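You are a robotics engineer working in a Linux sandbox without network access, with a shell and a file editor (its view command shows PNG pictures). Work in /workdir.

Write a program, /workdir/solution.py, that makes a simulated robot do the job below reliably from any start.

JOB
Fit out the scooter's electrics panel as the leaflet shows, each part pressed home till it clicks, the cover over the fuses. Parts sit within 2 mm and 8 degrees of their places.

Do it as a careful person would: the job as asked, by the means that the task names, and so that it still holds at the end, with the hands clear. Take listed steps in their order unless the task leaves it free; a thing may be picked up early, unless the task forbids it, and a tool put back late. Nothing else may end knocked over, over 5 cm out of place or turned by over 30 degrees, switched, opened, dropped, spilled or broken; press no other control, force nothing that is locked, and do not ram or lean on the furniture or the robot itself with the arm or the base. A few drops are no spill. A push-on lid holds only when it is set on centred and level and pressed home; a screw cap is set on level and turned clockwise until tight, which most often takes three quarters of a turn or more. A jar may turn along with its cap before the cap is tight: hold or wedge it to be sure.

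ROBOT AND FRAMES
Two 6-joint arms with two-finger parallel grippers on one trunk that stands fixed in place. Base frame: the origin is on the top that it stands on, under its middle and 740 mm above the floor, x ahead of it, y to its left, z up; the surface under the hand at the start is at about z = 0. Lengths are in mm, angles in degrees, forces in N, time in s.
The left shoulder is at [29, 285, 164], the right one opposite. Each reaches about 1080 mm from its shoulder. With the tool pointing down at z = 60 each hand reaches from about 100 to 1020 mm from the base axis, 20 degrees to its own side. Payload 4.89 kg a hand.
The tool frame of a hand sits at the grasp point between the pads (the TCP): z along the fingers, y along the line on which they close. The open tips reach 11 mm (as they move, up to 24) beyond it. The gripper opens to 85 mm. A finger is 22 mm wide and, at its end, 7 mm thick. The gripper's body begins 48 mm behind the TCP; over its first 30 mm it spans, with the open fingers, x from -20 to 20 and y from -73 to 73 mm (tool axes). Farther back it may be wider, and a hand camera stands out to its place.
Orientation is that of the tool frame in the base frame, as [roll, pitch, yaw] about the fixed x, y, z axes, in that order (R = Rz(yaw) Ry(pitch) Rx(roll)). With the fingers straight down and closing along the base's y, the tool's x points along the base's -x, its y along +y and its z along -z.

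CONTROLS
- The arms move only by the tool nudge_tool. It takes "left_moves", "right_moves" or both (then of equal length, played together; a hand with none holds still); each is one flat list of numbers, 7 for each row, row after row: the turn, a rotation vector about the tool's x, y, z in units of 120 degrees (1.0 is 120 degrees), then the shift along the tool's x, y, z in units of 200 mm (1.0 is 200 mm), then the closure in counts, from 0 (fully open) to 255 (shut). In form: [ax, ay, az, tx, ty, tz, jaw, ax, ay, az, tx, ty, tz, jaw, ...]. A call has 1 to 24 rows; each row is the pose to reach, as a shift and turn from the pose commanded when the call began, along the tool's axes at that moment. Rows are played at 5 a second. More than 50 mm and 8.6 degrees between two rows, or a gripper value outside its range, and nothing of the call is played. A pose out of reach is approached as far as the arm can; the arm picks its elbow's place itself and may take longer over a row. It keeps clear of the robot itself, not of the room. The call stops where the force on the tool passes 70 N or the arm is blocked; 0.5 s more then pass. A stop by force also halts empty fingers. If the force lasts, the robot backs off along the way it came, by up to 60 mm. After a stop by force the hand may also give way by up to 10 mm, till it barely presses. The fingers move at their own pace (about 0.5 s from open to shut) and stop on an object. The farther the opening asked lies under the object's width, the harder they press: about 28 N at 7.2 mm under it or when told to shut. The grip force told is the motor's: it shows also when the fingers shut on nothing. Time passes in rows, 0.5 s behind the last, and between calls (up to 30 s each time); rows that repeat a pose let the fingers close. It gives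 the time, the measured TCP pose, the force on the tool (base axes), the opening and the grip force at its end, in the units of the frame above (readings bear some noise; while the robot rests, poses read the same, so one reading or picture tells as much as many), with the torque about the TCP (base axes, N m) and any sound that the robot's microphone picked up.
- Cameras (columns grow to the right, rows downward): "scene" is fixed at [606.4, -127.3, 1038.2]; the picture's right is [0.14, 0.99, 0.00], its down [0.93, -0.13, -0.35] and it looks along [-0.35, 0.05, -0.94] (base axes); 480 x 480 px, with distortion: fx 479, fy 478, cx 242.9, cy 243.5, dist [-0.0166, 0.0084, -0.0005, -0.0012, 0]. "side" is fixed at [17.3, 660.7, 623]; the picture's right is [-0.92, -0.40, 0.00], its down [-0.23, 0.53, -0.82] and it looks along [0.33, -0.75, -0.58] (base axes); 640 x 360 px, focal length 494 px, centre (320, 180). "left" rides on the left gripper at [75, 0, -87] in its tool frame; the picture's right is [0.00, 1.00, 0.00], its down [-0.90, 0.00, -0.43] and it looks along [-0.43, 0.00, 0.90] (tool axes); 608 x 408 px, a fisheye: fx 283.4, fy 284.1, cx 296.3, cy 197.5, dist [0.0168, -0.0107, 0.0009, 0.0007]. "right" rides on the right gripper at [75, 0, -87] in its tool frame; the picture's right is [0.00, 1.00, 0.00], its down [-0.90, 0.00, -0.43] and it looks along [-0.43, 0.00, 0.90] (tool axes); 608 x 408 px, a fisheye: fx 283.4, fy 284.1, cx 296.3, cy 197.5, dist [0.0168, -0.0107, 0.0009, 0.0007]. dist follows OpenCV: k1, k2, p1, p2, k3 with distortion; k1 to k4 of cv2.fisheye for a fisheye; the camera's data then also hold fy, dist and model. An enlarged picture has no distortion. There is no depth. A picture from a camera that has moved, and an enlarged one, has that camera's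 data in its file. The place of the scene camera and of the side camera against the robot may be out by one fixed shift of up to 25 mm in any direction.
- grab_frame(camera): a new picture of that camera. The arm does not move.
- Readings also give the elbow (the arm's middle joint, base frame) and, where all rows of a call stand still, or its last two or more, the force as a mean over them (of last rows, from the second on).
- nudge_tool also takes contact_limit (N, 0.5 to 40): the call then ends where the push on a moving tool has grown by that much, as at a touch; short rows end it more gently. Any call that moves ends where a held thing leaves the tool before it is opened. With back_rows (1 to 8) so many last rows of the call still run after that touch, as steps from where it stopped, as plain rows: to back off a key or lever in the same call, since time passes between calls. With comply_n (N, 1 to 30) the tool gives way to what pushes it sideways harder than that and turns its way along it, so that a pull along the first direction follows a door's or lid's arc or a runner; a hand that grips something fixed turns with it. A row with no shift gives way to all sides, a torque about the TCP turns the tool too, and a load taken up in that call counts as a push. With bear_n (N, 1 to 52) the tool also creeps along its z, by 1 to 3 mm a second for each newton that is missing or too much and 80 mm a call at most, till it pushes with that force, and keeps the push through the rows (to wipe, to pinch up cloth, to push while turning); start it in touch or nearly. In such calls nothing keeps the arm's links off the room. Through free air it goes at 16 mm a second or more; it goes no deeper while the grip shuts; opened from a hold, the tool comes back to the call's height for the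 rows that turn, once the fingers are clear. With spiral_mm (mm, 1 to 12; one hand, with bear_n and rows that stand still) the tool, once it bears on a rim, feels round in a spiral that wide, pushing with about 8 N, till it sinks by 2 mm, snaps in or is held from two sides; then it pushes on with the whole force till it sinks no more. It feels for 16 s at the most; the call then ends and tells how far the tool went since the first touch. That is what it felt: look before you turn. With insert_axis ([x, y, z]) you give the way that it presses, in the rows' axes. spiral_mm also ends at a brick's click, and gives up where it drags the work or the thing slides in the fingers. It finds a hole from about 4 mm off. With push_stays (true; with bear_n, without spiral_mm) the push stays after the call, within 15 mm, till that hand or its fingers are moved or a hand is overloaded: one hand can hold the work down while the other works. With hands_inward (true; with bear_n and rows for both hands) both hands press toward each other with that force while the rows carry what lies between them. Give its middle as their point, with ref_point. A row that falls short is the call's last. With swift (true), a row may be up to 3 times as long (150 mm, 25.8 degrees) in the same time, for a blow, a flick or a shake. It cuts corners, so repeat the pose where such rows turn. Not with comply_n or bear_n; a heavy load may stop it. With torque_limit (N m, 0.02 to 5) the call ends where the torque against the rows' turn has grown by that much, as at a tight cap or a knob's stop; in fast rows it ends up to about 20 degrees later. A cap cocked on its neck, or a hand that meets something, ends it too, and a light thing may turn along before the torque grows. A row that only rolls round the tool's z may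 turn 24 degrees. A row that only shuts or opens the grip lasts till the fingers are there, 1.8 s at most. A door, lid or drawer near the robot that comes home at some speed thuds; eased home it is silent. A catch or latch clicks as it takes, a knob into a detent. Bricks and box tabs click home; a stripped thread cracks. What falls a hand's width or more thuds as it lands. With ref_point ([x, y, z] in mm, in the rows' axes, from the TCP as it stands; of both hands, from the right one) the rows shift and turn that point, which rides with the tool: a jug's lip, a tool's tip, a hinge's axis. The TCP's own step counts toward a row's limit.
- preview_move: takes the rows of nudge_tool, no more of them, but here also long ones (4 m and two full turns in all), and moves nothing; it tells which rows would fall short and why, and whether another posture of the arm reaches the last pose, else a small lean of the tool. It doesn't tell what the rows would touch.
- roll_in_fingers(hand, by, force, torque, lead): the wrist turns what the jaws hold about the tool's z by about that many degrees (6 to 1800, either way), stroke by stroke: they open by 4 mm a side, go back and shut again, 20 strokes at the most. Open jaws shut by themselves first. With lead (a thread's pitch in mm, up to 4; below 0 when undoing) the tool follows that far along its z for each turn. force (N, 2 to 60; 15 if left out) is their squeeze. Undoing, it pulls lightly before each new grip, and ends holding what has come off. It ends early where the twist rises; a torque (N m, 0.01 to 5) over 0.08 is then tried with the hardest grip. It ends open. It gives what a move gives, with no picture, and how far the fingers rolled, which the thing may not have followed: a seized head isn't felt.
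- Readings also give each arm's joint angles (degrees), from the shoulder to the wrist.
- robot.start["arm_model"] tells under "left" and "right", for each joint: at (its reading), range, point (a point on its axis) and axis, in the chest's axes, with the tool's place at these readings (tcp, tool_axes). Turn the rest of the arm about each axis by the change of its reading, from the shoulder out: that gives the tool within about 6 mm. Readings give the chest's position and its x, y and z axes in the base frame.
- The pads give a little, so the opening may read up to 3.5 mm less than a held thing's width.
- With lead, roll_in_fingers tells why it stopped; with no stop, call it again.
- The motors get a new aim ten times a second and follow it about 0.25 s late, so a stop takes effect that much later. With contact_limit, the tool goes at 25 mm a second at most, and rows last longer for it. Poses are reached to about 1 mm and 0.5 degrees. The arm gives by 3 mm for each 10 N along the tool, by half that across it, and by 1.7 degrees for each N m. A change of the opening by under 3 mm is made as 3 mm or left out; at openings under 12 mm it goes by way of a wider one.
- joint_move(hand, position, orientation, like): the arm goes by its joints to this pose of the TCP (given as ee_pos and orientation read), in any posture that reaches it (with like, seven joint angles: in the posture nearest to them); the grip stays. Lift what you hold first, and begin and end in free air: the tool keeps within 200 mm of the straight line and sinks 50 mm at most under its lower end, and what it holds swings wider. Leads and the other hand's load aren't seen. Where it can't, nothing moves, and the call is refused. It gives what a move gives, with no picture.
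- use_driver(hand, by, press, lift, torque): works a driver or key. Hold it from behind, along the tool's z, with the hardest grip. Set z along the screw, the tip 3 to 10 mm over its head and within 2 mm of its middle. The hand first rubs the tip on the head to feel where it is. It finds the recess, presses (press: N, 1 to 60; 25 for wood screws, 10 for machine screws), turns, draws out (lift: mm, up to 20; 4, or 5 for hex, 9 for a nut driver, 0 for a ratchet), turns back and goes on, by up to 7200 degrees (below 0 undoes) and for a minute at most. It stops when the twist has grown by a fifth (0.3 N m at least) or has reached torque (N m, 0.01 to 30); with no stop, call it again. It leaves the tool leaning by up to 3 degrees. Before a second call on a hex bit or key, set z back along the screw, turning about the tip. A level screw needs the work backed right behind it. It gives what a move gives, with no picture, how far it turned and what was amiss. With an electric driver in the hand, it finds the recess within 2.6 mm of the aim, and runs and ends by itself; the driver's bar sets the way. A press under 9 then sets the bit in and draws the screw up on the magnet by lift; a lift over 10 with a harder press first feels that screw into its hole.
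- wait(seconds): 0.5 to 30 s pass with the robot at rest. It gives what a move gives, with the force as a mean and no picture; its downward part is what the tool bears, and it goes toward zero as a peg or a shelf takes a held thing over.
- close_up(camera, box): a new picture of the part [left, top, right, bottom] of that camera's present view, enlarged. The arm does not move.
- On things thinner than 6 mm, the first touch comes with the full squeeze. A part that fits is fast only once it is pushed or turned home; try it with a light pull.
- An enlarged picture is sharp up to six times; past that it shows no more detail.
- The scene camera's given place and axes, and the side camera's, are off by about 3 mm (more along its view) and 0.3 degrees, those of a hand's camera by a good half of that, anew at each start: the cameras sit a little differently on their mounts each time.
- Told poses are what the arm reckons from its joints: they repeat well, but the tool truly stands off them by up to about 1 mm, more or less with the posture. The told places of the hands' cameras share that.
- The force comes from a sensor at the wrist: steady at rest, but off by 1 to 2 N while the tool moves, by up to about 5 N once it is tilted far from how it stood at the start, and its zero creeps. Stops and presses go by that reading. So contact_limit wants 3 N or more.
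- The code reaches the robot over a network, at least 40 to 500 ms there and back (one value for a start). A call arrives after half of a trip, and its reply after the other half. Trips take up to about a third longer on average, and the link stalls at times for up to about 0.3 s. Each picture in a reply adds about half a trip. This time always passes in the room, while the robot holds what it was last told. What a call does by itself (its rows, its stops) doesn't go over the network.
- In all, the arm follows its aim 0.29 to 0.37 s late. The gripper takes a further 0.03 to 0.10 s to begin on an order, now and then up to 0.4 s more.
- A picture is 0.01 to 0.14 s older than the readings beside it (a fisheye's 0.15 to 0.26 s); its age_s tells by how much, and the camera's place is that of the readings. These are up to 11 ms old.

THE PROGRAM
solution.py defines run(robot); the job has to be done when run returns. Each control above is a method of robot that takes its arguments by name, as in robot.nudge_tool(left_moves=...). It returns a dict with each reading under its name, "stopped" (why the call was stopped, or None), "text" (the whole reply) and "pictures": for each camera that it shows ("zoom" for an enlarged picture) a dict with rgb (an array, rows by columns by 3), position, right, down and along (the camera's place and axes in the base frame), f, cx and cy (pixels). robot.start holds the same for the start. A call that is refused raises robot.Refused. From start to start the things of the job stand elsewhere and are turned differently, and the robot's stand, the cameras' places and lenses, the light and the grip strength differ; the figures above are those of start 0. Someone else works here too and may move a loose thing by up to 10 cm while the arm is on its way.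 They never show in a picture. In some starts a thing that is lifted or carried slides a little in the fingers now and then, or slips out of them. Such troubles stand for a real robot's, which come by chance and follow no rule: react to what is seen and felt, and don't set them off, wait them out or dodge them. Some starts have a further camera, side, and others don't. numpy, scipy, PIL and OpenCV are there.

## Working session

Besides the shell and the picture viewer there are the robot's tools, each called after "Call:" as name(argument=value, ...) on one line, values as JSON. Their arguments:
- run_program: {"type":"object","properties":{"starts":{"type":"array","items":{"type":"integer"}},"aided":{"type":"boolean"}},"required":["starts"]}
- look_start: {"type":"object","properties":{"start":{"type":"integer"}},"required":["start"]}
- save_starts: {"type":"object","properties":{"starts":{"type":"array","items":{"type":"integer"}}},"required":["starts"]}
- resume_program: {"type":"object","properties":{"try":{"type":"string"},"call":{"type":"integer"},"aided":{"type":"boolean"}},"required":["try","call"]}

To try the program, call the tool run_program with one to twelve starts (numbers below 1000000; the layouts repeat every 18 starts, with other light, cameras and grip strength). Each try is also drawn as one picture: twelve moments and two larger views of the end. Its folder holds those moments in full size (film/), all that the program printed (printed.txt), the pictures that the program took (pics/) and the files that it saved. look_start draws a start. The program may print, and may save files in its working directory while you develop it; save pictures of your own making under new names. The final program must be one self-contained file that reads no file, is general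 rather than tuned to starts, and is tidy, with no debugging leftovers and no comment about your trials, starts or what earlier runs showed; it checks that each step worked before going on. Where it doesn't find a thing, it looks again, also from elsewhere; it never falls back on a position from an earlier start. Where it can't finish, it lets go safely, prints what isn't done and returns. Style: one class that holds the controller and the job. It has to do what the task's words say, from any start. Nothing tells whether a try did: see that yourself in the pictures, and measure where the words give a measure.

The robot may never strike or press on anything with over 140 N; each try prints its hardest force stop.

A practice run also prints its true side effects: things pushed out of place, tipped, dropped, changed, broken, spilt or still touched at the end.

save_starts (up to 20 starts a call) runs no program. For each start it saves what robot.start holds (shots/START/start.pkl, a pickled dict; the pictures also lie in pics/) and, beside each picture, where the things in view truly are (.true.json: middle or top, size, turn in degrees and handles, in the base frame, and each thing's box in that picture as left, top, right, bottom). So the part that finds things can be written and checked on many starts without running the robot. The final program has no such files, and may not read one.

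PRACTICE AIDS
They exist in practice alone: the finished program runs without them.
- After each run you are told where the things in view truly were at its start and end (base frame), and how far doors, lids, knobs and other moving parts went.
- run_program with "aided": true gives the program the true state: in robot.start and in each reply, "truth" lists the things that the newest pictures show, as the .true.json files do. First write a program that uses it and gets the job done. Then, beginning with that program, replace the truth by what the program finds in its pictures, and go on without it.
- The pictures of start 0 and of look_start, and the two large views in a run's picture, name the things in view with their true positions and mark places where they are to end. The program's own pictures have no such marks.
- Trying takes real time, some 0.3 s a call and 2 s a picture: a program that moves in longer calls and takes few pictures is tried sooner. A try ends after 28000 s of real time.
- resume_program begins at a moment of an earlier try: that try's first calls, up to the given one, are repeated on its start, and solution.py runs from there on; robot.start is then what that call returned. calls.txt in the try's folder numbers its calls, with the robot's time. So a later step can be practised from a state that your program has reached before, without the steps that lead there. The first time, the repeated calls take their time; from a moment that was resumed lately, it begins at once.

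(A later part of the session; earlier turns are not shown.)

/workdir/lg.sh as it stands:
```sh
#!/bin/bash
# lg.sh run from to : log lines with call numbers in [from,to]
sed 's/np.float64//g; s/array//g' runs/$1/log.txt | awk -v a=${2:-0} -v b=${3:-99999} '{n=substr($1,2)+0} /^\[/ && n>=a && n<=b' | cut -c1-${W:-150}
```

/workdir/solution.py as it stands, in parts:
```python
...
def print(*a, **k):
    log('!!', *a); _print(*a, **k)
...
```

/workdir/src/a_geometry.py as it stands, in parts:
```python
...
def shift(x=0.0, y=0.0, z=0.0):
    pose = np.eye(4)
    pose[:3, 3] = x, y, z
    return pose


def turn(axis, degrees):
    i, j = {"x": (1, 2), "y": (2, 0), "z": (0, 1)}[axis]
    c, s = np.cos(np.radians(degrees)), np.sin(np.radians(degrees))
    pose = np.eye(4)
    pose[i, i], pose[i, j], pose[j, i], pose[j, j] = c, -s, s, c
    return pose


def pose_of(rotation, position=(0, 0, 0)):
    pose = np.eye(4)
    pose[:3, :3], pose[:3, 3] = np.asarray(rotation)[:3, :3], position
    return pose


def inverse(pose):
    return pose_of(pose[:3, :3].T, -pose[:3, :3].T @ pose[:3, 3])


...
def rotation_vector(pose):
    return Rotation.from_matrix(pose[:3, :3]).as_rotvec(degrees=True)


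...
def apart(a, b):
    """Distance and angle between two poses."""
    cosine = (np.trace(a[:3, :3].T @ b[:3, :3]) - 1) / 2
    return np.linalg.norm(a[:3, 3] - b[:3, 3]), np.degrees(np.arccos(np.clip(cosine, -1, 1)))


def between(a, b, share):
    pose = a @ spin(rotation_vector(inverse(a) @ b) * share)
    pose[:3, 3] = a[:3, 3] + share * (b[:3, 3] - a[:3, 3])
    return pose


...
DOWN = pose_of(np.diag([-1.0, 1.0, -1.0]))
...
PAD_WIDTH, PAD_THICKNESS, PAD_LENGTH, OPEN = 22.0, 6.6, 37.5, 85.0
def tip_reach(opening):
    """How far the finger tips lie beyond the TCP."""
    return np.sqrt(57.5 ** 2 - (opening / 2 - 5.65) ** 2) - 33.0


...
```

```bash
cd /workdir && W=170 ./lg.sh 019_start210 555 605 | grep -v "hold \|panel off\|shut " ; for r in 201 205 210 214; do echo == $r; grep "!!\|DRAG\|PUSH\|home \|PINPOINT" runs/019_start$r/log.txt | sed 's/asked.*panel/ /; s/edges.*share/ /' | cut -c1-130 | awk '{k=$0; sub(/^\[[0-9]+ [0-9]+\] /,"",k); if(k!=p) print; p=k}' | head -50; done
```

```text
[561 1170] PINPOINT orange fuse asked [304. 112. 27.] at [299.6 110.5 27.2] panel [-61. 81. 27.] up [-0. 1. 0.] score 0.81 edges 0.67 share 1.00 ('TRUE', [299.0, 111.0, 2
[561 1170] PLAN orange fuse None 0.3s
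[561 1170] DRAG orange fuse [292.7 103.55 27.22]
[561 1170] drag plan ('left', 'tilt', 0, 'way', ([-8.8 , 32.84, 0.]))
[562 1181]  [296.3 113.1 98.8] F [0.5 0.4 -0.5] op 0.0
[563 1183]  [296.4 112.3 63.1] F [-0.2 0.8 0.2] op 0.0
[564 1184]  [297.8 112.9 63.4] F [-0.4 -0.1 0.4] op 0.0
[565 1186]  [296.6 112.4 62.2] F [-0.3 -0.2 0.6] op 0.0
[566 1189]  reply stopped in row 12 (left hand): the force on the tool changed by as much as was asked; the commanded pose now lies on the row's line, as far along as the
[566 1189]  [297.1 113.9 53.5] F [-0.4 0.3 0.7] op 0.0
[567 1190]  [297.1 113.8 53.3] F [-2.6 1.7 8.4] op 0.0
[568 1191]  reply stopped in row 4 (left hand): the force on the tool passed its limit at 70 N (the readings are from after the stop); the commanded pose is now the measu
[568 1191]  [297.1 114.3 53.5] F [-0.4 0.4 0.4] op 0.0
[569 1193]  [296.8 114. 98.7] F [0.6 0.5 -1.3] op 0.0
[569 1193] FIND orange fuse
[577 1204] PINPOINT orange fuse asked [302. 111. 27.] at [298.7 110.6 27.2] panel [-61. 81. 27.] up [-0. 1. 0.] score 0.75 edges 0.79 share 1.00 ('TRUE', [299.0, 111.0, 2
[577 1204] PLAN orange fuse None 0.3s
[577 1204] DRAG orange fuse [291.82 103.65 27.21]
[577 1204] drag plan ('left', 'tilt', 0, 'way', ([-8.8 , 32.84, 0.]))
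[578 1217]  [309.4 103.2 136.] F [0.3 -0.3 -0.2] op 0.0
[579 1219]  [301.1 112.3 98.9] F [0.1 0.3 0.5] op 0.0
[580 1221]  [300.6 112.7 63.3] F [0.8 0.2 0.] op 0.0
[581 1222]  [301.6 113.2 62.3] F [0.3 0.1 0.1] op 0.0
[582 1224]  [300.7 112.9 63.4] F [-0.2 0.5 -0.1] op 0.0
[583 1227]  reply stopped in row 12 (left hand): the force on the tool changed by as much as was asked; the commanded pose now lies on the row's line, as far along as the
[583 1227]  [300.7 112.9 53.4] F [-0.1 -0.6 0.7] op 0.0
[584 1228]  [300.7 112.8 53.2] F [-1.7 0.9 8.2] op 0.0
[585 1230]  reply stopped in row 6 (left hand): the force on the tool changed by as much as was asked; the commanded pose now lies on the row's line, as far along as the 
[585 1230]  [299.2 119.5 53.7] F [0. 0.4 0.1] op 0.0
[586 1231]  [300. 119.2 99.2] F [-0.3 0.1 -0.4] op 0.0
[586 1231] FIND orange fuse
[594 1243] PINPOINT orange fuse asked [303. 120. 27.] at [298.1 118.5 27.4] panel [-62. 89. 27.] up [0. 1. 0.] score 0.82 edges 0.68 share 1.00 ('TRUE', [298.0, 119.0, 27
[594 1243] PLAN orange fuse None 0.3s
[594 1243] DRAG orange fuse [291.29 111.55 27.39]
[594 1243] drag plan ('left', 'tilt', 0, 'way', ([-12. , 20.78, 0.]))
[595 1256]  [300.8 121.6 99.2] F [-0.1 0.3 0.3] op 0.0
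[596 1259]  [299.9 121. 63.3] F [0.1 -0.4 -0.1] op 0.0
[597 1260]  [300. 120.8 63.4] F [-0.2 0.1 -0.5] op 0.0
[598 1261]  [301.3 120.4 63.5] F [-0.3 0.4 -0.2] op 0.0
[599 1264]  reply stopped in row 10 (left hand): the force on the tool changed by as much as was asked; the commanded pose now lies on the row's line, as far along as the
[599 1264]  [300.1 121. 53.4] F [-0.1 0.4 0.9] op 0.0
[600 1265]  [300.1 121. 53.2] F [-1.8 1.8 8.8] op 0.0
[601 1268]  reply stopped in row 12 (left hand): the force on the tool passed its limit at 70 N (the readings are from after the stop); the commanded pose is now the meas
[601 1268]  [291.1 137.9 53.7] F [0.1 0.4 0.4] op 0.0
[602 1270]  [290.9 137.6 98.4] F [0.2 0.2 -0.9] op 0.0
[602 1270] FIND orange fuse
== 201
[70 163] !! starter relay: dropped on purpose
[78 176] PINPOINT starter relay   [-64. 46. 39.] up [1. 0. 0.] score 0.56   1.00 ('TRUE', [246.0, 175.0, 38.0], 90) 3s
[342 641] !! flasher relay: it does not click home
[378 722] !! voltage regulator: it is not where it was
[448 857] !! diode pack: it has left the fingers
[482 922] !! diode pack: dropped on purpose
[490 936] PINPOINT diode pack   [-55. -45. 36.] up [0.97 -0. -0.25] score 0.56   1.00 ('TRUE', [255.0, 85.0, 35.0], 103) 5s
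[546 1064] !! green fuse: it has left the fingers
[587 1154] PINPOINT green fuse   [ 5. -36. 27.] up [-0. 1. -0.] score 0.86   1.00 ('TRUE', [315.0, 94.0, 27.0], 90) 3s
[598 1185] !! green fuse: it has left the fingers
[602 1193] DRAG green fuse [505.28 -7.75 2.6]
[624 1252] !! green fuse: it has left the fingers
[650 1316] PINPOINT green fuse   [198. -177. 10.] up [1. -0. 0.] score 0.88   1.00 ('TRUE', [509.0, -46.0, 10.0], 90) 3s
[706 1458] !! yellow fuse: dropped on purpose
[715 1478] PINPOINT yellow fuse   [-2. 24. 27.] up [-0. 1. -0.] score 0.86   1.00 ('TRUE', [309.0, 155.0, 27.0], 90) 3s
[725 1507] !! yellow fuse: the fingers did not shut on it
[734 1522] PINPOINT yellow fuse   [1. 54. 27.] up [-0. 1. 0.] score 0.82   1.00 ('TRUE', [311.0, 184.0, 27.0], 90) 4s
[743 1554] !! yellow fuse: it has left the fingers
[751 1567] PINPOINT yellow fuse   [76. -31. 34.] up [-0. 0. -1.] score 0.87   1.00 ('TRUE', [387.0, 99.0, 34.0], 180) 4s
[764 1613] !! yellow fuse: it has left the fingers
[810 1716] DRAG blue fuse [100.48 -6.6 2.6]
[835 1793] !! blue fuse: it has left the fingers
[868 1866] !! blue fuse: dropped on purpose
[968 2087] !! orange fuse: it has left the fingers
== 205
[50 105] !! starter relay: dropped on purpose
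[183 374] !! voltage regulator: dropped on purpose
[191 386] PINPOINT voltage regulator   [10. -99. 26.] up [0. -0. -1.] score 0.11   0.58 ('TRUE', [309.0, -32.0, 44.0], 18) 15s
[198 416] PINPOINT voltage regulator   [-46. 92. 12.] up [0. 1. -0.] score 0.12   0.48 ('TRUE', [309.0, -32.0, 44.0], 18) 15s
[204 441] PINPOINT voltage regulator   [-48. 35. 22.] up [0. 1. -0.] score 0.15   0.58 ('TRUE', [309.0, -32.0, 44.0], 18) 15s
[212 469] PINPOINT voltage regulator   [65. 56. 17.] up [-0.01 0.98 0.2] score 0.20   0.64 ('TRUE', [309.0, -32.0, 44.0], 18) 13s
[220 502] PINPOINT voltage regulator   [56. 26. 23.] up [-0.12 0.62 -0.77] score 0.11   0.54 ('TRUE', [309.0, -32.0, 44.0], 18) 17
[226 530] PINPOINT voltage regulator   [-45. -60. 37.] up [0.37 -0.1 0.92] score 0.16   1.00 ('TRUE', [309.0, -32.0, 44.0], 18) 17
[234 561] PINPOINT voltage regulator   [57. -84. 31.] up [-0. 0. -1.] score 0.25   0.90 ('TRUE', [309.0, -32.0, 44.0], 18) 17s
[252 615] PINPOINT voltage regulator   [58. -58. 20.] up [-0.06 0.84 -0.54] score 0.18   0.80 ('TRUE', [309.0, -32.0, 44.0], 18) 1
[261 642] PINPOINT voltage regulator   [-37. -102. 28.] up [0.11 0.99 -0.1] score 0.13   0.65 ('TRUE', [309.0, -32.0, 44.0], 18) 1
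[293 720] PINPOINT voltage regulator   [251. 219. -2.] up [0.06 0.93 -0.36] score 0.31   0.20 ('TRUE', [309.0, -32.0, 44.0], 18) 9
[293 720] !! voltage regulator: it is not to be seen
[357 850] !! diode pack: the left arm did not get through
[358 859] !! diode pack: it has left the fingers
[398 946] !! diode pack: the right arm did not get through
[427 1009] !! diode pack: it has left the fingers
[450 1054] !! diode pack: the right arm did not get through
[476 1113] !! diode pack: the left arm did not get through
[478 1126] !! diode pack: it has left the fingers
[500 1168] !! diode pack: the right arm did not get through
[580 1332] !! green fuse: dropped on purpose
[591 1359] PINPOINT green fuse   [22. -37. 34.] up [1. 0. -0.] score 0.84   1.00 ('TRUE', [383.0, -7.0, 34.0], 90) 4s
[630 1442] !! yellow fuse: dropped on purpose
[666 1512] !! blue fuse: it has left the fingers
[746 1671] !! orange fuse: it has left the fingers
[787 1767] !! orange fuse: dropped on purpose
[821 1848] !! orange fuse: it has left the fingers
== 210
[93 172] !! flasher relay: it is not where it was
[168 313] !! ignition unit: dropped on purpose
[177 328] PINPOINT ignition unit   [ 9. -61. 47.] up [0.96 0.06 0.28] score 0.78   1.00 ('TRUE', [369.0, -31.0, 47.0], 72) 6s
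[246 457] !! green fuse: dropped on purpose
[256 481] PINPOINT green fuse   [-79. 3. 10.] up [0.99 -0.05 0.14] score 0.76   1.00 ('TRUE', [281.0, 33.0, 10.0], 90) 4s
[256 481] DRAG green fuse [283.94 41.81 8.73]
[268 522] DRAG green fuse [257.65 66.56 2.6]
[350 710] !! yellow fuse: dropped on purpose
[359 727] PINPOINT yellow fuse   [-36. 28. 37.] up [0.02 0.86 -0.51] score 0.86   1.00 ('TRUE', [325.0, 58.0, 37.0], 119) 4s
[513 1042] !! orange fuse: dropped on purpose
[522 1060] PINPOINT orange fuse   [-30. 80. 35.] up [0. 0. -1.] score 0.79   0.97 ('TRUE', [331.0, 110.0, 34.0], 180) 4s
[522 1060] DRAG orange fuse [330.46 109.59 44.3]
[545 1125] PINPOINT orange fuse   [-54. 77. 34.] up [1. 0. -0.] score 0.84   1.00 ('TRUE', [306.0, 107.0, 34.0], 90) 3s
[545 1125] DRAG orange fuse [298.86 99.86 34.3]
[561 1170] PINPOINT orange fuse   [-61. 81. 27.] up [-0. 1. 0.] score 0.81   1.00 ('TRUE', [299.0, 111.0, 27.0], 90) 3s
[561 1170] DRAG orange fuse [292.7 103.55 27.22]
[577 1204] PINPOINT orange fuse   [-61. 81. 27.] up [-0. 1. 0.] score 0.75   1.00 ('TRUE', [299.0, 111.0, 27.0], 90) 3s
[577 1204] DRAG orange fuse [291.82 103.65 27.21]
[594 1243] PINPOINT orange fuse   [-62. 89. 27.] up [0. 1. 0.] score 0.82   1.00 ('TRUE', [298.0, 119.0, 27.0], 90) 3s
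[594 1243] DRAG orange fuse [291.29 111.55 27.39]
[631 1328] PINPOINT orange fuse   [-69. 100. 27.] up [-0. 1. -0.] score 0.82   1.00 ('TRUE', [292.0, 130.0, 27.0], 90) 4s
[660 1398] !! orange fuse: it has left the fingers
[706 1493] !! fuse cover: dropped on purpose
[714 1504] PINPOINT fuse cover   [-7. 32. 45.] up [0.97 0.02 0.26] score 0.44   0.97 ('TRUE', [359.0, 62.0, 41.0], 90) 8s
[720 1522] PINPOINT fuse cover   [21. 44. 45.] up [1. -0. 0.] score 0.35   0.83 ('TRUE', [359.0, 62.0, 41.0], 90) 7s
[726 1539] PINPOINT fuse cover   [26. 30. 73.] up [-0.45 0.89 -0.08] score 0.24   0.88 ('TRUE', [359.0, 62.0, 41.0], 90) 7s
[734 1557] PINPOINT fuse cover   [-3. 32. 41.] up [1. -0. -0.] score 0.52   0.99 ('TRUE', [359.0, 62.0, 41.0], 90) 8s
== 214
[50 98] !! starter relay: dropped on purpose
[170 296] !! ignition unit: dropped on purpose
[178 306] PINPOINT ignition unit   [16. -77. 42.] up [0.68 0. 0.74] score 0.66   0.90 ('TRUE', [378.0, 54.0, 43.0], 42) 6s
[262 472] !! green fuse: dropped on purpose
[387 704] !! red fuse: dropped on purpose
[397 724] PINPOINT red fuse   [-33. 72. 35.] up [0. 1. 0.] score 0.77   1.00 ('TRUE', [325.0, 202.0, 36.0], 90) 4s
[470 876] !! orange fuse: dropped on purpose
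[475 887] DRAG orange fuse [279.75 243.51 2.6]
```

```bash
cd /workdir && cat > exp4.py <<'EOF'

np.set_printoptions(precision=1, suppress=True, linewidth=200, legacy='1.25')
def run(robot):
    now = dict(robot.start); out = open('log.txt', 'w')
    def P(*a): print(*a, file=out, flush=True)
    def tool(): return pose_of(Rotation.from_euler("xyz", now["left_orientation"], degrees=True).as_matrix(), now["left_ee_pos"])
    def play(poses, jaw=255, **o):
        back = inverse(tool())
        rows = [(*rotation_vector(back @ p) / 120, *(back @ p)[:3, 3] / 200, jaw) for p in poses]
        r = robot.nudge_tool(left_moves=np.ravel(rows).tolist(), **o); now.update(r); return r
    def glide(goal, **o):
        here = tool(); n = int(np.max(np.divide(apart(here, goal), (40, 7)))) + 1
        poses = [between(here, goal, (k + 1) / n) for k in range(n)] + [goal]
        while poses: play(poses[:20], **o); poses = poses[20:]
    def where():
        for cam in ('left', 'scene', 'side'):
            try: r = robot.grab_frame(camera=cam)
            except robot.Refused: continue
            t = [x for x in r.get('truth', []) if x.get('name') == 'yellow fuse']
            if t: return np.array(t[0]['centre'], float), t[0]['tilt'], t[0].get('turn')
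    P(tool())
    glide(shift(z=50) @ tool())
    base = tool()
    variants = [('press', 2.8, 18), ('press', 1.5, 30), ('bear', 3, None), ('bear', 6, None), ('press', 0.8, 30), ('bear', 1.5, None)]
    for yaw in (90, 180):
        for kind, amount, limit in variants:
            glide(shift(*tool()[:2, 3], 110) @ turn('z', yaw) @ DOWN)
            w = where()
            if w is None or w[0][2] < 20: P('lost', w); return
            c = w[0]; sign = 1 if c[1] < 190 else -1
            way = np.array([(297 - c[0]) * 0.5, sign * 30, 0])
            T = shift(c[0], c[1], c[2] + 2.6) @ turn('z', yaw) @ DOWN @ shift(z=-tip_reach(0))
            glide(shift(z=9) @ T); glide(shift(z=9) @ T)
            play([shift(z=h) @ T for h in range(7, -6, -1)], contact_limit=4)
            z0 = tool()[2, 3]; p0 = tool()[:3, 3]
            try:
                if kind == 'press':
                    here = shift(z=-amount) @ tool(); play([here] * 2); f = now['left_wrist_force']
                    r = play([shift(*s * way) @ here for s in np.linspace(0, 1, 12)], contact_limit=limit)
                else:
                    here = tool(); f = None
                    r = play([here] * 3 + [shift(*s * way) @ here for s in np.linspace(0, 1, 16)], bear_n=amount)
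            except robot.Refused as e: P('refused', e); r = now
            moved = tool()[:3, 3] - p0; f2 = now['left_wrist_force']
            glide(shift(z=45) @ tool()); w2 = where()
            P('yaw', yaw, kind, amount, 'F', f, f2, 'way', way, 'tool', moved, 'fuse', w2 and (w2[0] - c, w2[1:]), 'stop', (r['stopped'] or '')[:70], [l for l in r['text'].split('\n') if not l.startswith(('left', 'right', 't:', 'chest', 'stopped'))])
    glide(shift(z=60) @ tool())
EOF
cat src/a_geometry.py exp4.py > solution.py
```

```text
(no output)
```

Call:
resume_program(try="019_start200", call=487, aided=true)

```text
start 200: the program crashed; ended at 1500 s after 57 calls; force stops 1, the hardest at 70 N; side effects: none; picture: runs/020_start200/film.png
truly, at the start (base frame, mm): starter relay middle [504.0, 233.0, 14.0], turned -5.0 degrees; lamp relay middle [438.0, 449.0, 14.0], turned 92.0 degrees; flasher relay middle [222.0, 332.0, 15.0], turned -135.0 degrees; ignition unit middle [500.0, 79.0, 15.0], turned 159.0 degrees; voltage regulator middle [416.0, -105.0, 16.0], turned -87.0 degrees; diode pack middle [443.0, 345.0, 8.0], turned 102.0 degrees; orange fuse middle [474.0, -230.0, 3.0], turned -42.0 degrees; red fuse middle [418.0, -215.0, 3.0], turned 92.0 degrees; blue fuse middle [134.0, -99.0, 3.0], turned 116.0 degrees; yellow fuse middle [204.0, -13.0, 3.0], turned -4.0 degrees; green fuse middle [518.0, 14.0, 3.0], turned -112.0 degrees; fuse cover middle [543.0, 377.0, 12.0], turned 178.0 degrees; leaflet middle [663.0, 110.0, 133.0], turned -94.0 degrees; fuse block middle [290.0, -140.0, 6.0], turned -90.0 degrees
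truly, at the end (base frame, mm): starter relay middle [405.0, 224.0, 43.0], turned -90.0 degrees; lamp relay middle [404.0, 170.0, 43.0], turned -90.0 degrees; flasher relay middle [405.0, 115.0, 44.0], turned 0.0 degrees; ignition unit middle [405.0, 45.0, 39.0], turned 90.0 degrees; voltage regulator middle [296.0, 33.0, 40.0], turned -90.0 degrees; diode pack middle [325.0, 95.0, 39.0], turned -90.0 degrees; orange fuse middle [474.0, -230.0, 3.0], turned -42.0 degrees; red fuse middle [418.0, -215.0, 3.0], turned 92.0 degrees; blue fuse middle [134.0, -99.0, 3.0], turned 116.0 degrees; yellow fuse middle [302.0, 192.0, 27.0], turned 96.0 degrees; green fuse middle [325.0, 129.0, 34.0], turned 90.0 degrees; fuse cover middle [543.0, 377.0, 12.0], turned 178.0 degrees; fuse block middle [290.0, -140.0, 6.0], turned -90.0 degrees; leaflet middle [663.0, 110.0, 133.0], turned -94.0 degrees
Traceback (most recent call last):
  File "solution.py", line 364, in run
    play([shift(z=h) @ T for h in range(7, -6, -1)], contact_limit=4)
    ~~~~^^^^^^^^^^^^^^^^^^^^^^^^^^^^^^^^^^^^^^^^^^^^^^^^^^^^^^^^^^^^^
  File "solution.py", line 340, in play
    r = robot.nudge_tool(left_moves=np.ravel(rows).tolist(), **o); now.update(r); return r
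Refused: row 1 steps farther than a row can; nothing moved
```

```bash
cd /workdir && cat runs/020_start200/log.txt | cut -c1-420; tail -5 runs/020_start200/calls.txt
```

```text
[[ -0.3  -1.   -0.  298.4]
 [ -1.    0.3  -0.  156.5]
 [  0.    0.   -1.   63. ]
 [  0.    0.    0.    1. ]]
yaw 90 press 2.8 F [-1.5, 0.7, 8.1] [0.1, 0.0, 0.0] way [-0.5 30.   0. ] tool [0.1 1.  0. ] fuse (array([0., 1., 0.]), (90, None)) stop stopped in row 4 (left hand): the force on the tool passed its limit a ['stops so far: 1, the hardest at 70 N']
yaw 90 press 1.5 F [-0.4, 0.2, 2.7] [-1.8, -2.2, 9.1] way [-0.5 30.   0. ] tool [-0.7 29.6 -0.3] fuse (array([ 1., 17.,  0.]), (90, None)) stop  ['stops so far: 1, the hardest at 70 N']
yaw 90 bear 3 F None [0.5, -0.2, -0.8] way [-1. 30.  0.] tool [-1.1 30.2 -4.8] fuse (array([1., 5., 0.]), (90, None)) stop  ['stops so far: 1, the hardest at 70 N']
yaw 90 bear 6 F None [-0.3, -1.3, 6.5] way [-1.5 30.   0. ] tool [-1.1 29.8 -0.2] fuse (array([ 1., 18.,  0.]), (90, None)) stop  ['stops so far: 1, the hardest at 70 N']
yaw 90 press 0.8 F [-0.1, 0.5, 2.7] [-0.2, 2.7, 3.8] way [ -2. -30.   0.] tool [ -1.6 -29.1  -0.2] fuse (array([ 1., -9.,  0.]), (90, None)) stop  ['stops so far: 1, the hardest at 70 N']
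yaw 90 bear 1.5 F None [0.2, 0.1, -0.6] way [ -2.5 -30.    0. ] tool [ -2.1 -30.1  -1.7] fuse (array([0., 0., 0.]), (90, None)) stop  ['stops so far: 1, the hardest at 70 N']
539 1494.6 s grab_frame
540 1497.5 s nudge_tool
541 1497.7 s grab_frame
542 1498.8 s nudge_tool
543 1499.9 s nudge_tool
```

```bash
cd /workdir && python - <<'EOF'
s=open('exp4.py').read()
a=s.index("    variants = ["); 
s=s[:a]+'''    variants = [(90, 'press', 3, 12, 0), (90, 'press', 3.8, 12, 0), (90, 'press', 3, 4, 0), (90, 'press', 3, 22, 0), (90, 'press', 3, 12, 25), (90, 'press', 3, 12, -25),
                (45, 'press', 3, 12, 0), (0, 'press', 3, 12, 0), (0, 'press', 3, 12, 0), (0, 'press', 3.8, 12, 0), (0, 'press', 2, 12, 0), (0, 'push', 0, 12, 0), (0, 'push', 0, 12, 0), (90, 'push', 0, 12, 0)]
    for yaw, kind, amount, n, tilt in variants:
        R = turn('z', yaw + 180 * 0) @ turn('y', tilt) @ DOWN
        for _ in range(2): glide(shift(*tool()[:2, 3], 110) @ R)
        w = where()
        if w is None or w[0][2] < 20: P('lost', w); return
        c = w[0]; sign = 1 if c[1] < 190 else -1
        way = np.array([(295 - c[0]) * 0.5, sign * 30, 0])
        T = shift(c[0], c[1], c[2] + 2.6) @ R @ shift(np.sign(tilt) * PAD_WIDTH / 2, 0, -tip_reach(0))
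        if kind == 'push': T = shift(0, -sign * (24 if yaw else 20), -5.2) @ T; way[1] += sign * 5
        glide(shift(z=25) @ T); glide(shift(z=9) @ T); glide(shift(z=9) @ T)
        play([shift(z=h) @ T for h in range(7, -6, -1)], contact_limit=4)
        p0 = tool()[:3, 3]; here = shift(z=-amount if kind == 'press' else 1.3) @ tool()
        r = play([here] * 2 + [shift(*s * way) @ here for s in np.linspace(0, 1, n)], contact_limit=30)
        moved = tool()[:3, 3] - p0; f2 = now['left_wrist_force']
        glide(shift(z=45) @ tool()); w2 = where()
        P('yaw', yaw, kind, amount, n, tilt, 'z', p0[2].round(1), 'F', f2, 'way', way, 'tool', moved, 'fuse', w2 and (w2[0] - c, w2[1]), 'stop', (r['stopped'] or '')[:80])
    glide(shift(z=60) @ tool())
'''
s=s.replace("while poses: play(poses[:20], **o); poses = poses[20:]","while poses: play(poses[:16], **o); poses = poses[16:]")
open('exp4.py','w').write(s)
EOF
cat src/a_geometry.py exp4.py > solution.py
```

```text
(no output)
```

Call:
resume_program(try="019_start200", call=487, aided=true)

```text
start 200: the program ran to its end; ended at 1625 s after 142 calls; force stops 1, the hardest at 70 N; side effects: none; picture: runs/021_start200/film.png
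truly, at the start (base frame, mm): starter relay middle [504.0, 233.0, 14.0], turned -5.0 degrees; lamp relay middle [438.0, 449.0, 14.0], turned 92.0 degrees; flasher relay middle [222.0, 332.0, 15.0], turned -135.0 degrees; ignition unit middle [500.0, 79.0, 15.0], turned 159.0 degrees; voltage regulator middle [416.0, -105.0, 16.0], turned -87.0 degrees; diode pack middle [443.0, 345.0, 8.0], turned 102.0 degrees; orange fuse middle [474.0, -230.0, 3.0], turned -42.0 degrees; red fuse middle [418.0, -215.0, 3.0], turned 92.0 degrees; blue fuse middle [134.0, -99.0, 3.0], turned 116.0 degrees; yellow fuse middle [204.0, -13.0, 3.0], turned -4.0 degrees; green fuse middle [518.0, 14.0, 3.0], turned -112.0 degrees; fuse cover middle [543.0, 377.0, 12.0], turned 178.0 degrees; leaflet middle [663.0, 110.0, 133.0], turned -94.0 degrees; fuse block middle [290.0, -140.0, 6.0], turned -90.0 degrees
truly, at the end (base frame, mm): starter relay middle [405.0, 224.0, 43.0], turned -90.0 degrees; lamp relay middle [404.0, 170.0, 43.0], turned -90.0 degrees; flasher relay middle [405.0, 115.0, 44.0], turned 0.0 degrees; ignition unit middle [405.0, 45.0, 39.0], turned 90.0 degrees; voltage regulator middle [296.0, 33.0, 40.0], turned -90.0 degrees; diode pack middle [325.0, 95.0, 39.0], turned -90.0 degrees; orange fuse middle [474.0, -230.0, 3.0], turned -42.0 degrees; red fuse middle [418.0, -215.0, 3.0], turned 92.0 degrees; blue fuse middle [134.0, -99.0, 3.0], turned 116.0 degrees; yellow fuse middle [300.0, 213.0, 27.0], turned 90.0 degrees; green fuse middle [325.0, 129.0, 34.0], turned 90.0 degrees; fuse cover middle [543.0, 377.0, 12.0], turned 178.0 degrees; fuse block middle [290.0, -140.0, 6.0], turned -90.0 degrees; leaflet middle [663.0, 110.0, 133.0], turned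 -94.0 degrees
```

```bash
cd /workdir && cat runs/021_start200/log.txt | cut -c1-320
```

```text
[[ -0.3  -1.   -0.  298.4]
 [ -1.    0.3  -0.  156.5]
 [  0.    0.   -1.   63. ]
 [  0.    0.    0.    1. ]]
yaw 90 press 3 12 0 z 53.3 F [1.2, -1.0, 4.7] way [-1.5 30.   0. ] tool [-1.7 30.3 -0.1] fuse (array([ 0., 18.,  0.]), 90) stop 
yaw 90 press 3.8 12 0 z 53.3 F [0.8, 0.8, 0.9] way [-1.5 30.   0. ] tool [-1.  24.7 -0.2] fuse (array([ 1., 15.,  0.]), 90) stop stopped in row 14 (left hand): the force on the tool passed its limit at 70 N (t
yaw 90 press 3 4 0 z 53.2 F [-1.9, -1.3, 6.2] way [ -2. -30.   0.] tool [ -1.5 -18.5  -0.1] fuse (array([ 2., -8.,  0.]), 90) stop stopped in row 6 (left hand): the force on the tool changed by as much as was as
yaw 90 press 3 22 0 z 53.4 F [-0.5, -1.3, 10.4] way [-3. 30.  0.] tool [-3.  29.1 -0.5] fuse (array([-1., 17.,  0.]), 90) stop 
yaw 90 press 3 12 25 z 55.4 F [-0.2, -2.2, 4.4] way [ -2.5 -30.    0. ] tool [  0.1 -13.   -0.1] fuse (array([ 3., -9.,  0.]), 90) stop stopped in row 10 (left hand): the force on the tool changed by as much as was a
yaw 90 press 3 12 -25 z 56.0 F [-0.2, -0.4, -0.9] way [ -4. -30.   0.] tool [ -4.5 -30.2  -3.1] fuse (array([ -1., -13.,   0.]), 90) stop 
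yaw 45 press 3 12 0 z 56.7 F [0.1, -0.3, -0.5] way [-3.5 30.   0. ] tool [-3.2 30.1 -3.6] fuse (array([0., 1., 0.]), 90) stop 
yaw 0 press 3 12 0 z 57.0 F [0.6, -0.3, -0.5] way [-3.5 30.   0. ] tool [-3.5 30.2 -3. ] fuse (array([0., 0., 0.]), 90) stop 
yaw 0 press 3 12 0 z 57.0 F [0.7, -0.2, -0.7] way [-3.5 30.   0. ] tool [-3.  29.9 -3.1] fuse (array([0., 0., 0.]), 90) stop 
yaw 0 press 3.8 12 0 z 57.0 F [0.5, -0.7, -0.7] way [-3.5 30.   0. ] tool [-3.7 29.6 -3.4] fuse (array([0., 0., 0.]), 90) stop 
yaw 0 press 2 12 0 z 57.1 F [0.2, 0.1, -0.7] way [-3.5 30.   0. ] tool [-3.6 30.3 -2. ] fuse (array([0., 0., 0.]), 90) stop 
yaw 0 push 0 12 0 z 57.0 F [0.1, 0.2, -0.9] way [-3.5 35.   0. ] tool [-4.1 34.7  1.4] fuse (array([0., 0., 0.]), 90) stop 
yaw 0 push 0 12 0 z 57.1 F [0.3, -0.1, -0.3] way [-3.5 35.   0. ] tool [-3.2 35.6  1.4] fuse (array([0., 0., 0.]), 90) stop 
yaw 90 push 0 12 0 z 50.9 F [0.6, 0.1, -0.3] way [-3.5 35.   0. ] tool [-3.8 34.9  0.8] fuse (array([-2., 32.,  0.]), 90) stop 
```

```bash
cd /workdir && W=180 ./lg.sh 019_start201 520 770 | grep -v "^\[[0-9]* [0-9]*\]  \[" | grep -v "panel off\|heard: snap\|identify False\|inspected" | cut -c1-175
```

```text
[520 1006] hold [-0.59 0.44 0.41] [-0.02 0.62 0.03] score 0.86 share 0.59 tilt 60 camera top
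[523 1017] hold [0.06 -0.11 0.29] [-0.01 0.05 0.02] score 0.94 share 0.59 tilt 31 camera low
[527 1023] press to [292.1 95.34 61.32] F [-2.7 -0.6 -0.6]
[532 1032] PRESSED diode pack True
[535 1035] SEAT diode pack True score 0.78 share 0.78 off [0.17 -0. -0.72]
[535 1035] PLAN green fuse ('left', 'relay', 'tilt', 0, 'camera', 'top', 'w', 19.1, 'slack', 13, 4.8) 5.5s
[539 1052] track [438. 45.37 2.6] moved [1.36 0.12] score 0.95 edges 0.90 up [0. 1. -0.]
[545 1063] shut 18.8 40.4 F [-0.1 -0.2 0.6]
[546 1064]  reply stopped in row 3 (left hand): the held thing left the tool; the commanded pose is now the measured one []
[546 1064] !! green fuse: it has left the fingers
[547 1066] FIND green fuse
[550 1068] identify True [428. 40.] 11 [('green fuse', 0.96)] (([419. , 49.5, 2.6]), 0.0, 1.0)
[550 1068] PLAN green fuse ('left', 'relay', 'tilt', 0, 'camera', 'low', 'w', 19.1, 'slack', 13, 4.8) 5.4s
[552 1077] track [419.51 49.84 2.6] moved [0.64 0.11] score 0.94 edges 0.90 up [-0. 1. -0.]
[558 1087] shut 18.8 40.2 F [-0.5 -0.2 0.1]
[560 1089] hold [-0.18 -0.46 -0.11] [0.01 0.08 -0.02] score 0.89 share 0.75 tilt 0 camera low
[562 1097] hold [0.08 0.26 0.08] [0.01 0.07 -0.01] score 0.89 share 0.75 tilt 0 camera low
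[564 1102]  reply stopped in row 12 (left hand): the force on the tool changed by as much as was asked; the commanded pose now lies on the row's line, as far along as the tool
[566 1106] laid green fuse [450. 63. 2.6]
[566 1106] PLAN green fuse ('right', 'direct', 'tilt', 60, 'camera', 'top', 'w', 19.1, 'slack', 13, 2.7) 0.6s
[569 1116] track [449.86 63.69 2.6] moved [0.7 0.32] score 0.96 edges 0.93 up [0. 1. 0.]
[575 1126] shut 18.8 40.9 F [-3.3 4. -2.8]
[577 1128] hold [0.24 0.12 0.17] [0.01 -0. -0.01] score 0.90 share 0.71 tilt 60 camera top
[578 1135]  reply stopped in row 24 (right hand): the held thing left the tool; the commanded pose is now the measured one []
[578 1135] !! green fuse: it has left the fingers
[578 1135] FIND green fuse
[587 1154] PINPOINT green fuse asked [316. 97. 27.] at [315.9 94. 27.4] panel [ 5. -36. 27.] up [-0. 1. -0.] score 0.86 edges 0.73 share 1.00 ('TRUE', [315.0, 94.0, 27.0], 90)
[587 1154] PLAN green fuse ('left', 'relay', 'tilt', 0, 'camera', 'low', 'w', 19.1, 'slack', 7, 10.1) 4.8s
[589 1166] track [315.45 84.82 27.43] moved [0.56 0.1] score 0.93 edges -1.00 up [-0. 1. -0.]
[595 1176] shut 18.8 40.6 F [-0.3 0.3 1.]
[597 1178] hold [0.13 -0.15 0.12] [-0.01 0.06 0.03] score 0.89 share 0.83 tilt 0 camera top
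[598 1185]  reply stopped in row 6 (left hand): the held thing left the tool; the commanded pose is now the measured one ['heard: thud']
[598 1185] !! green fuse: it has left the fingers
[598 1185] FIND green fuse
[602 1193] identify True [504. -22.] 10 [('green fuse', 0.95)] (([505.3, -7.8, 2.6]), 0.0, 1.0)
[602 1193] PLAN green fuse None 0.4s
[602 1193] DRAG green fuse [505.28 -7.75 2.6]
[602 1193] drag plan ('left', 'tilt', 0, 'way', ([-60., 0., 0.]))
[608 1217]  reply stopped in row 12 (left hand): the force on the tool changed by as much as was asked; the commanded pose now lies on the row's line, as far along as the tool
[611 1224] FIND green fuse
[614 1226] identify True [452. -20.] 10 [('green fuse', 0.98)] (([453.1, -5.8, 2.6]), 0.0, 1.0)
[614 1226] PLAN green fuse ('right', 'direct', 'tilt', 60, 'camera', 'top', 'w', 19.1, 'slack', 13, 2.6) 0.6s
[617 1237] track [452.72 -5.18 2.6] moved [0.75 0.12] score 0.97 edges 0.94 up [0. 1. 0.]
[621 1245] shut 18.8 41.2 F [-2.9 4.8 -2.2]
[623 1246] hold [0.33 0.35 0.23] [-0.01 -0.02 0.01] score 0.89 share 0.70 tilt 60 camera top
[624 1252]  reply stopped in row 20 (right hand): the held thing left the tool; the commanded pose is now the measured one ['heard: thud']
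[624 1252] !! green fuse: it has left the fingers
[624 1252] FIND green fuse
[628 1260] identify True [496. -53.] 12 [('green fuse', 0.93)] (([507.3, -46.7, 2.6]), -0.0, 1.0)
[628 1260] PLAN green fuse ('right', 'relay', 'tilt', 0, 'camera', 'low', 'w', 19.1, 'slack', 13, 7.1) 5.6s
[631 1275] track [507.21 -46.24 2.6] moved [0.43 0.11] score 0.97 edges 0.95 up [-0. 1. -0.]
[637 1286] shut 18.8 40.5 F [-0.6 0.6 0.4]
[639 1287] hold [0.02 0.2 0.01] [-0.01 0.01 0.01] score 0.90 share 0.69 tilt 0 camera top
[640 1297]  reply stopped in row 14 (right hand): the held thing left the tool; the commanded pose is now the measured one []
[640 1297] !! green fuse: it has left the fingers
[641 1298] FIND green fuse
[650 1316] PINPOINT green fuse asked [512. -44. 2.] at [509.5 -45.9 9.6] panel [198. -177. 10.] up [1. -0. 0.] score 0.88 edges 0.77 share 1.00 ('TRUE', [509.0, -46.0, 10.0], 
[650 1316] PLAN green fuse ('right', 'relay', 'tilt', 30, 'camera', 'top', 'w', 5.2, 'slack', 13, 11.1) 7.4s
[654 1340] track [500.27 -45.33 9.57] moved [0.57 0.84] score 0.79 edges 0.90 up [1. -0. 0.]
[660 1350] shut 5.2 38.2 F [-1.1 0.7 0.3]
[662 1352] hold [-0.28 0.1 -0.17] [0.03 0. 0.] score 0.94 share 0.55 tilt 30 camera top
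[664 1362] hold [-0.31 -0.3 -0.19] [0.01 0.01 0.02] score 0.96 share 0.54 tilt 30 camera top
[666 1367]  reply stopped in row 12 (right hand): the force on the tool changed by as much as was asked; the commanded pose now lies on the row's line, as far along as the too
[668 1370] laid green fuse [450. -12. 9.55]
[668 1370] PLAN green fuse ('right', 'direct', 'tilt', 60, 'camera', 'top', 'w', 5.2, 'slack', 13, 2.2) 2.1s
[671 1382] track [449.08 -11.24 9.55] moved [1.19 1.] score 0.94 edges 0.91 up [1. 0. 0.]
[676 1391] shut 5.2 38.4 F [-2.9 4.6 -3.]
[678 1393] hold [0.25 0.27 0.15] [0.01 -0.01 0.01] score 0.85 share 0.33 tilt 60 camera top
[682 1410] hold [-0.3 0.14 -0.19] [-0.01 0. 0.] score 0.96 share 0.33 tilt 30 camera low
[686 1416] press to [288.3 129.25 61.82] F [-1.9 -0.7 -0.2]
[690 1423] PRESSED green fuse True
[693 1426] SEAT green fuse True score 0.89 share 0.90 off [0.25 0.26 -0.17]
[693 1426] PLAN yellow fuse ('right', 'direct', 'tilt', 60, 'camera', 'top', 'w', 19.1, 'slack', 13, 2.6) 0.5s
[695 1433] track [348.19 -239.35 2.6] moved [0.73 0.09] score 0.89 edges 0.92 up [0. 1. 0.]
[701 1444] shut 18.8 40.5 F [-4. -2.5 3.2]
[703 1445] hold [0.3 -0.3 0.21] [-0. -0. 0.01] score 0.74 share 0.71 tilt 60 camera top
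[705 1456] DROP yellow fuse [-23. 3. 60.]
[706 1458] !! yellow fuse: dropped on purpose
[706 1458] FIND yellow fuse
[715 1478] PINPOINT yellow fuse asked [306. 154. 27.] at [308.8 154.4 27.2] panel [-2. 24. 27.] up [-0. 1. -0.] score 0.86 edges 0.73 share 1.00 ('TRUE', [309.0, 155.0, 27.0],
[715 1478] PLAN yellow fuse ('left', 'relay', 'tilt', 0, 'camera', 'top', 'w', 19.1, 'slack', 13, 6.0) 4.9s
[718 1495] track [318.99 155.53 27.23] moved [0.9 0.11] score 0.87 edges -1.00 up [-0. 1. -0.]
[724 1505] shut 0.0 34.0 F [-0.5 -0.6 0.4]
[725 1507] !! yellow fuse: the fingers did not shut on it
[726 1509] FIND yellow fuse
[734 1522] PINPOINT yellow fuse asked [308. 184. 27.] at [311.1 184.4 27.4] panel [1. 54. 27.] up [-0. 1. 0.] score 0.82 edges 0.66 share 1.00 ('TRUE', [311.0, 184.0, 27.0], 9
[734 1522] PLAN yellow fuse ('left', 'relay', 'tilt', 0, 'camera', 'low', 'w', 19.1, 'slack', 13, 6.0) 4.7s
[736 1537] track [321.02 184.02 27.44] moved [0.21 0.05] score 0.87 edges -1.00 up [-0. 1. 0.]
[740 1545] shut 19.2 40.4 F [0. 0.1 0.1]
[742 1546] hold [0.4 0.23 0.33] [-0. 0.1 0.01] score 0.85 share 0.75 tilt 0 camera low
[743 1554]  reply stopped in row 11 (left hand): the held thing left the tool; the commanded pose is now the measured one ['heard: thud']
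[743 1554] !! yellow fuse: it has left the fingers
[743 1554] FIND yellow fuse
[751 1567] PINPOINT yellow fuse asked [386. 100. 27.] at [386.5 99.4 34.4] panel [76. -31. 34.] up [-0. 0. -1.] score 0.87 edges 0.81 share 1.00 ('TRUE', [387.0, 99.0, 34.0], 
[751 1567] PLAN yellow fuse ('left', 'relay', 'tilt', 30, 'camera', 'low', 'w', 5.2, 'slack', 4.5, 14.2) 9.6s
[754 1588] track [386.75 99.82 44.15] moved [0.52 0.45] score 0.92 edges -1.00 up [-0. 0. -1.]
[760 1598] shut 5.2 38.4 F [0.2 -0.9 2.8]
[762 1600] hold [0.17 0.21 0.12] [0.08 0.02 -0.01] score 0.88 share 0.55 tilt 30 camera low
[764 1613]  reply stopped in row 4 (left hand): the held thing left the tool; the commanded pose is now the measured one []
[764 1613] !! yellow fuse: it has left the fingers
[764 1613] FIND yellow fuse
[768 1622] identify True [421. 11.] 10 [('yellow fuse', 0.92)] (([430.5, 2.4, 2.6]), 0.0, 1.0)
[768 1622] PLAN yellow fuse ('left', 'relay', 'tilt', 0, 'camera', 'top', 'w', 19.1, 'slack', 13, 4.7) 5.6s
```

```bash
cd /workdir && cat exp2.py | head -60; cat drops.py | head -40; for d in runs/017*; do echo $d; grep -i "exp\|trial\|!!" $d/log.txt | cut -c1-160 | head -30; done
```

```text
# data collection: fuses dropped on the panel and the block, seen from several sides
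def exp(s):
    s.survey()
    rng = np.random.default_rng(int(abs(s.panel[1, 3]) * 1000))
    names = list(PARTS); first = 6 + int(rng.integers(0, 3)); data = []
    for name in names[:first]: s.fit_part(name)
    for name in names[first:11]:
        for _ in range(8):
            if s.hold: break
            try: s.advance(name)
            except Lost: break
            except Setback as e: print(name, e); s.recover()
        if not s.hold: continue
        u = rng.uniform()
        if u < 0.55: p = apply(s.panel, [-35 + rng.uniform(-20, 20), rng.uniform(-20, 100), 70])
        elif u < 0.8: p = apply(s.panel, [rng.uniform(-50, 55), rng.uniform(-100, 100), 90])
        else: p = apply(s.block, [rng.uniform(-10, 10), rng.uniform(-60, 60), 45])
        hand, room = s.hold.hand, s.room(travelling=True)
        T = min((shift(*p) @ turn('z', w) @ turn('y', t) @ DOWN @ shift(z=-22) for w in range(0, 360, 45) for t in (-30, 0, 30)),
                key=lambda T: s.crowding(hand, T, finger_sweep(30, 0), room) + apart(T, s.tool(hand))[1] / 100 + rng.uniform())
        try:
            s.travel(hand, T); s.let_go(13)
        except Setback as e:
            print(name, e); s.recover()
            if s.hold: s.let_go(13)
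        try:
            v = s.viewpoint(p * [1, 1, 0], 290); s.go_and_look(*v); s.look(v[0]); wide = COUNT[1]
            tr = [t for t in s.now.get('truth', []) if t.get('name') == name]
            log('DROPPED', name, p, tr)
            if not tr: continue
            m = np.array(tr[0]['centre'], float); views = []
            for w, t in ((0, 0), (0, 30), (90, 30), (180, 30), (270, 30)):
                v = s.viewpoint(m, 190, [apply(turn('z', w) @ turn('y', t), [0, 0, -1])])
                s.go_and_look(*v); s.zoom(v[0], m, 45); views.append(COUNT[1])
            keep(s); data.append(dict(name=name, truth=tr[0], wide=wide, views=views, state=COUNT[1]))
            pickle.dump(data, open('drops.pkl', 'wb'))
        except Setback as e: print(name, e); s.recover()
PanelJob.run = exp
from dev import *
def drops():
    for f in sorted(glob.glob('runs/018*/drops.pkl')):
        for d in pickle.load(open(f,'rb')): yield Record(run=f.split('/')[1],**d)
def crop(v,p,r,size):
    c=project(v,np.array(p,float)); k=size/2/(r*scale_at(v,p)); M=np.array([[k,0,size/2-k*c[0]],[0,k,size/2-k*c[1]]])
    return cv2.warpAffine(bgr(v.rgb),M,(size,size),flags=cv2.INTER_AREA if k<1 else cv2.INTER_CUBIC)
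runs/017_start116
[386 918] !! yellow fuse it is not to be seen
runs/017_start119
runs/017_start122
[148 357] !! orange fuse the right arm did not get through
[161 384] !! orange fuse the left arm did not get through
[177 419] !! orange fuse the fingers did not shut on it
runs/017_start123
```

```bash
cd /workdir && cat exp1.py | head -60; for d in runs/017*; do echo $d; cut -c1-150 $d/printed.txt | head -20; done; echo; for d in runs/01[5689]*; do g=$(grep "shut " $d/log.txt | grep -v "!!" | awk '{print $5}' | sort -n | awk '{a[NR]=$1} END{print a[int(NR/2)+1]}'); n=$(grep -c "shut 1[89]\.\|shut 5\." $d/log.txt); l=$(grep -c "fuse: it has left" $d/log.txt); u=$(grep "it has left" $d/log.txt | grep -vc "fuse:"); echo $d grip $g fusepicks $n lost $l unitslost $u; done
```

```text
# grip soundness test: carry fuses to and fro with different squeezes and speeds
_play = PanelJob.play
def play2(s, hand, poses, **o):
    r = _play(s, hand, poses, **o)
    if s.hold and s.hold.hand == hand and ('left the tool' in (r['stopped'] or '') or s.opening(hand) < s.hold.width - 2.2):
        s.leads[s.hold.name], s.hold = s.tool(hand)[:3, 3] * [1, 1, 0], None
        raise Setback('it has left the fingers')
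    return r
PanelJob.play = play2
_set = PanelJob.set_jaws
def set2(s, hand, o):
    _set(s, hand, o if o or not s.light else 15.8)
    if not o: log('grip', s.opening(hand), s.now[hand + '_grip_force'])
PanelJob.set_jaws = set2
def exp(s):
    global ROW
    s.light = False
    s.survey()
    fuses = [n for n in PARTS if PARTS[n].kind == 'fuse']
    conds = ['hard fast', 'light fast', 'hard slow']
    k = int(abs(s.panel[1, 3]) * 10)
    for trial in range(12):
        name = fuses[trial % 5]; cond = conds[(trial + k) % 3]; s.light = cond.startswith('light')
        try:
            for _ in range(6):
                if s.hold: break
                try: s.advance(name)
                except Lost: raise
                except Setback as e:
                    print(name, e); s.recover()
                    if 'fingers' in str(e): _print('RESULT', cond, 'out at the lift')
            if not s.hold: continue
            hand = s.hold.hand; a = shift(z=20) @ s.tool(hand); room = s.room(travelling=True)
            b = min((shift(0, dy, 110) @ about(a[:3, 3], turn('z', w) @ spin(a[:3, 1] * p)) @ a for dy in (0, -40, 40) for w in (70, -70) for p in (-30, 30)),
                    key=lambda T: s.crowding(hand, T, finger_sweep(19, 0), room) + 3 * (T[2, 2] > -0.5))
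            t0 = s.now['t']; tilt = tilt_of(a)
            if cond.endswith('slow'): ROW = (18.0, 3.0)
            try:
                while s.now['t'] - t0 < 50:
                    s.travel(hand, b); s.travel(hand, a)
                _print('RESULT', cond, 'tilt', tilt, 'kept for %.0f' % (s.now['t'] - t0))
                ROW = (44.0, 7.4); s.lay_down()
            except Setback as e:
                _print('RESULT', cond, 'tilt', tilt, e, 'after %.0f' % (s.now['t'] - t0))
                if s.hold: ROW = (44.0, 7.4); s.lay_down()
        except Setback as e: print(name, e); s.recover()
        finally: ROW = (44.0, 7.4)
PanelJob.run = exp
runs/017_start116
RESULT light fast tilt 45 the left arm did not get through after 5
RESULT hard slow tilt 0 it has left the fingers after 66
RESULT hard fast tilt 0 it has left the fingers after 35
RESULT light fast tilt 0 it has left the fingers after 3
RESULT hard slow tilt 0 kept for 58
RESULT hard fast tilt 60 it has left the fingers after 6
RESULT light fast tilt 0 it has left the fingers after 49
RESULT hard slow tilt 61 kept for 56
RESULT hard fast tilt 45 kept for 55
RESULT light fast tilt 60 it has left the fingers after 3
RESULT hard slow tilt 15 kept for 98
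yellow fuse it is not to be seen
runs/017_start119
RESULT hard slow tilt 60 it has left the fingers after 32
RESULT hard fast tilt 0 kept for 51
RESULT hard fast tilt 0 it has left the fingers after 57
RESULT light fast tilt 60 kept for 51
RESULT hard slow tilt 0 it has left the fingers after 33
RESULT hard fast tilt 15 it has left the fingers after 19
RESULT light fast tilt 15 kept for 52
RESULT hard slow tilt 60 it has left the fingers after 38
RESULT hard fast tilt 0 it has left the fingers after 19
RESULT light fast tilt 0 it has left the fingers after 40
RESULT hard slow tilt 15 it has left the fingers after 92
RESULT hard fast tilt 60 kept for 51
RESULT light fast tilt 0 kept for 52
runs/017_start122
RESULT hard slow tilt 45 kept for 57
RESULT hard fast tilt 60 it has left the fingers after 10
RESULT light fast tilt 0 kept for 52
RESULT hard slow tilt 1 kept for 59
orange fuse the right arm did not get through
orange fuse the left arm did not get through
orange fuse the fingers did not shut on it
RESULT hard fast out at the lift
RESULT light fast tilt 60 kept for 52
RESULT light fast tilt 60 it has left the fingers after 56
RESULT hard slow tilt 60 kept for 54
RESULT hard fast tilt 60 it has left the fingers after 55
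RESULT light fast tilt 60 it has left the fingers after 14
RESULT hard slow tilt 45 it has left the fingers after 40
RESULT hard fast tilt 60 it has left the fingers after 2
RESULT light fast tilt 0 it has left the fingers after 13
runs/017_start123
RESULT hard fast tilt 0 kept for 55
RESULT light fast tilt 0 kept for 62
RESULT hard slow tilt 0 kept for 62
RESULT hard fast tilt 0 kept for 56
RESULT light fast tilt 45 kept for 55
RESULT hard slow tilt 60 kept for 61
RESULT hard fast tilt 0 kept for 56
RESULT light fast tilt 60 kept for 56
RESULT hard slow tilt 60 kept for 60
RESULT hard fast tilt 60 kept for 57
RESULT light fast tilt 45 kept for 55
RESULT hard slow tilt 60 kept for 62

runs/015_start100 grip 38.8 fusepicks 11 lost 1 unitslost 0
runs/015_start101 grip 31.9 fusepicks 8 lost 0 unitslost 0
runs/015_start102 grip 37.0 fusepicks 8 lost 0 unitslost 0
runs/015_start103 grip 35.8 fusepicks 10 lost 2 unitslost 0
runs/015_start104 grip 29.9 fusepicks 0 lost 0 unitslost 0
runs/015_start107 grip 30.8 fusepicks 7 lost 1 unitslost 0
runs/016_start111 grip 33.7 fusepicks 9 lost 3 unitslost 1
runs/016_start113 grip 35.9 fusepicks 11 lost 1 unitslost 0
runs/016_start115 grip 31.7 fusepicks 10 lost 2 unitslost 0
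runs/016_start116 grip 27.8 fusepicks 13 lost 2 unitslost 0
runs/016_start117 grip 32.7 fusepicks 7 lost 0 unitslost 0
runs/016_start119 grip 34.7 fusepicks 10 lost 3 unitslost 0
runs/016_start122 grip 29.7 fusepicks 7 lost 0 unitslost 0
runs/016_start123 grip 36.0 fusepicks 10 lost 0 unitslost 0
runs/018_start126 grip 34.7 fusepicks 6 lost 0 unitslost 1
runs/018_start127 grip 42.8 fusepicks 5 lost 0 unitslost 0
runs/018_start128 grip 36.7 fusepicks 9 lost 4 unitslost 0
runs/018_start130 grip 34.8 fusepicks 8 lost 0 unitslost 2
runs/018_start132 grip 31.9 fusepicks 6 lost 0 unitslost 1
runs/018_start136 grip 40.7 fusepicks 5 lost 0 unitslost 0
runs/018_start138 grip 32.7 fusepicks 7 lost 0 unitslost 0
runs/018_start142 grip 44.7 fusepicks 6 lost 0 unitslost 0
runs/019_start200 grip 28.6 fusepicks 15 lost 0 unitslost 1
runs/019_start201 grip 40.7 fusepicks 23 lost 9 unitslost 1
runs/019_start205 grip 29.8 fusepicks 16 lost 3 unitslost 3
runs/019_start208 grip 27.7 fusepicks 15 lost 0 unitslost 0
runs/019_start210 grip 24.7 fusepicks 15 lost 1 unitslost 0
runs/019_start214 grip 32.7 fusepicks 14 lost 0 unitslost 0
```

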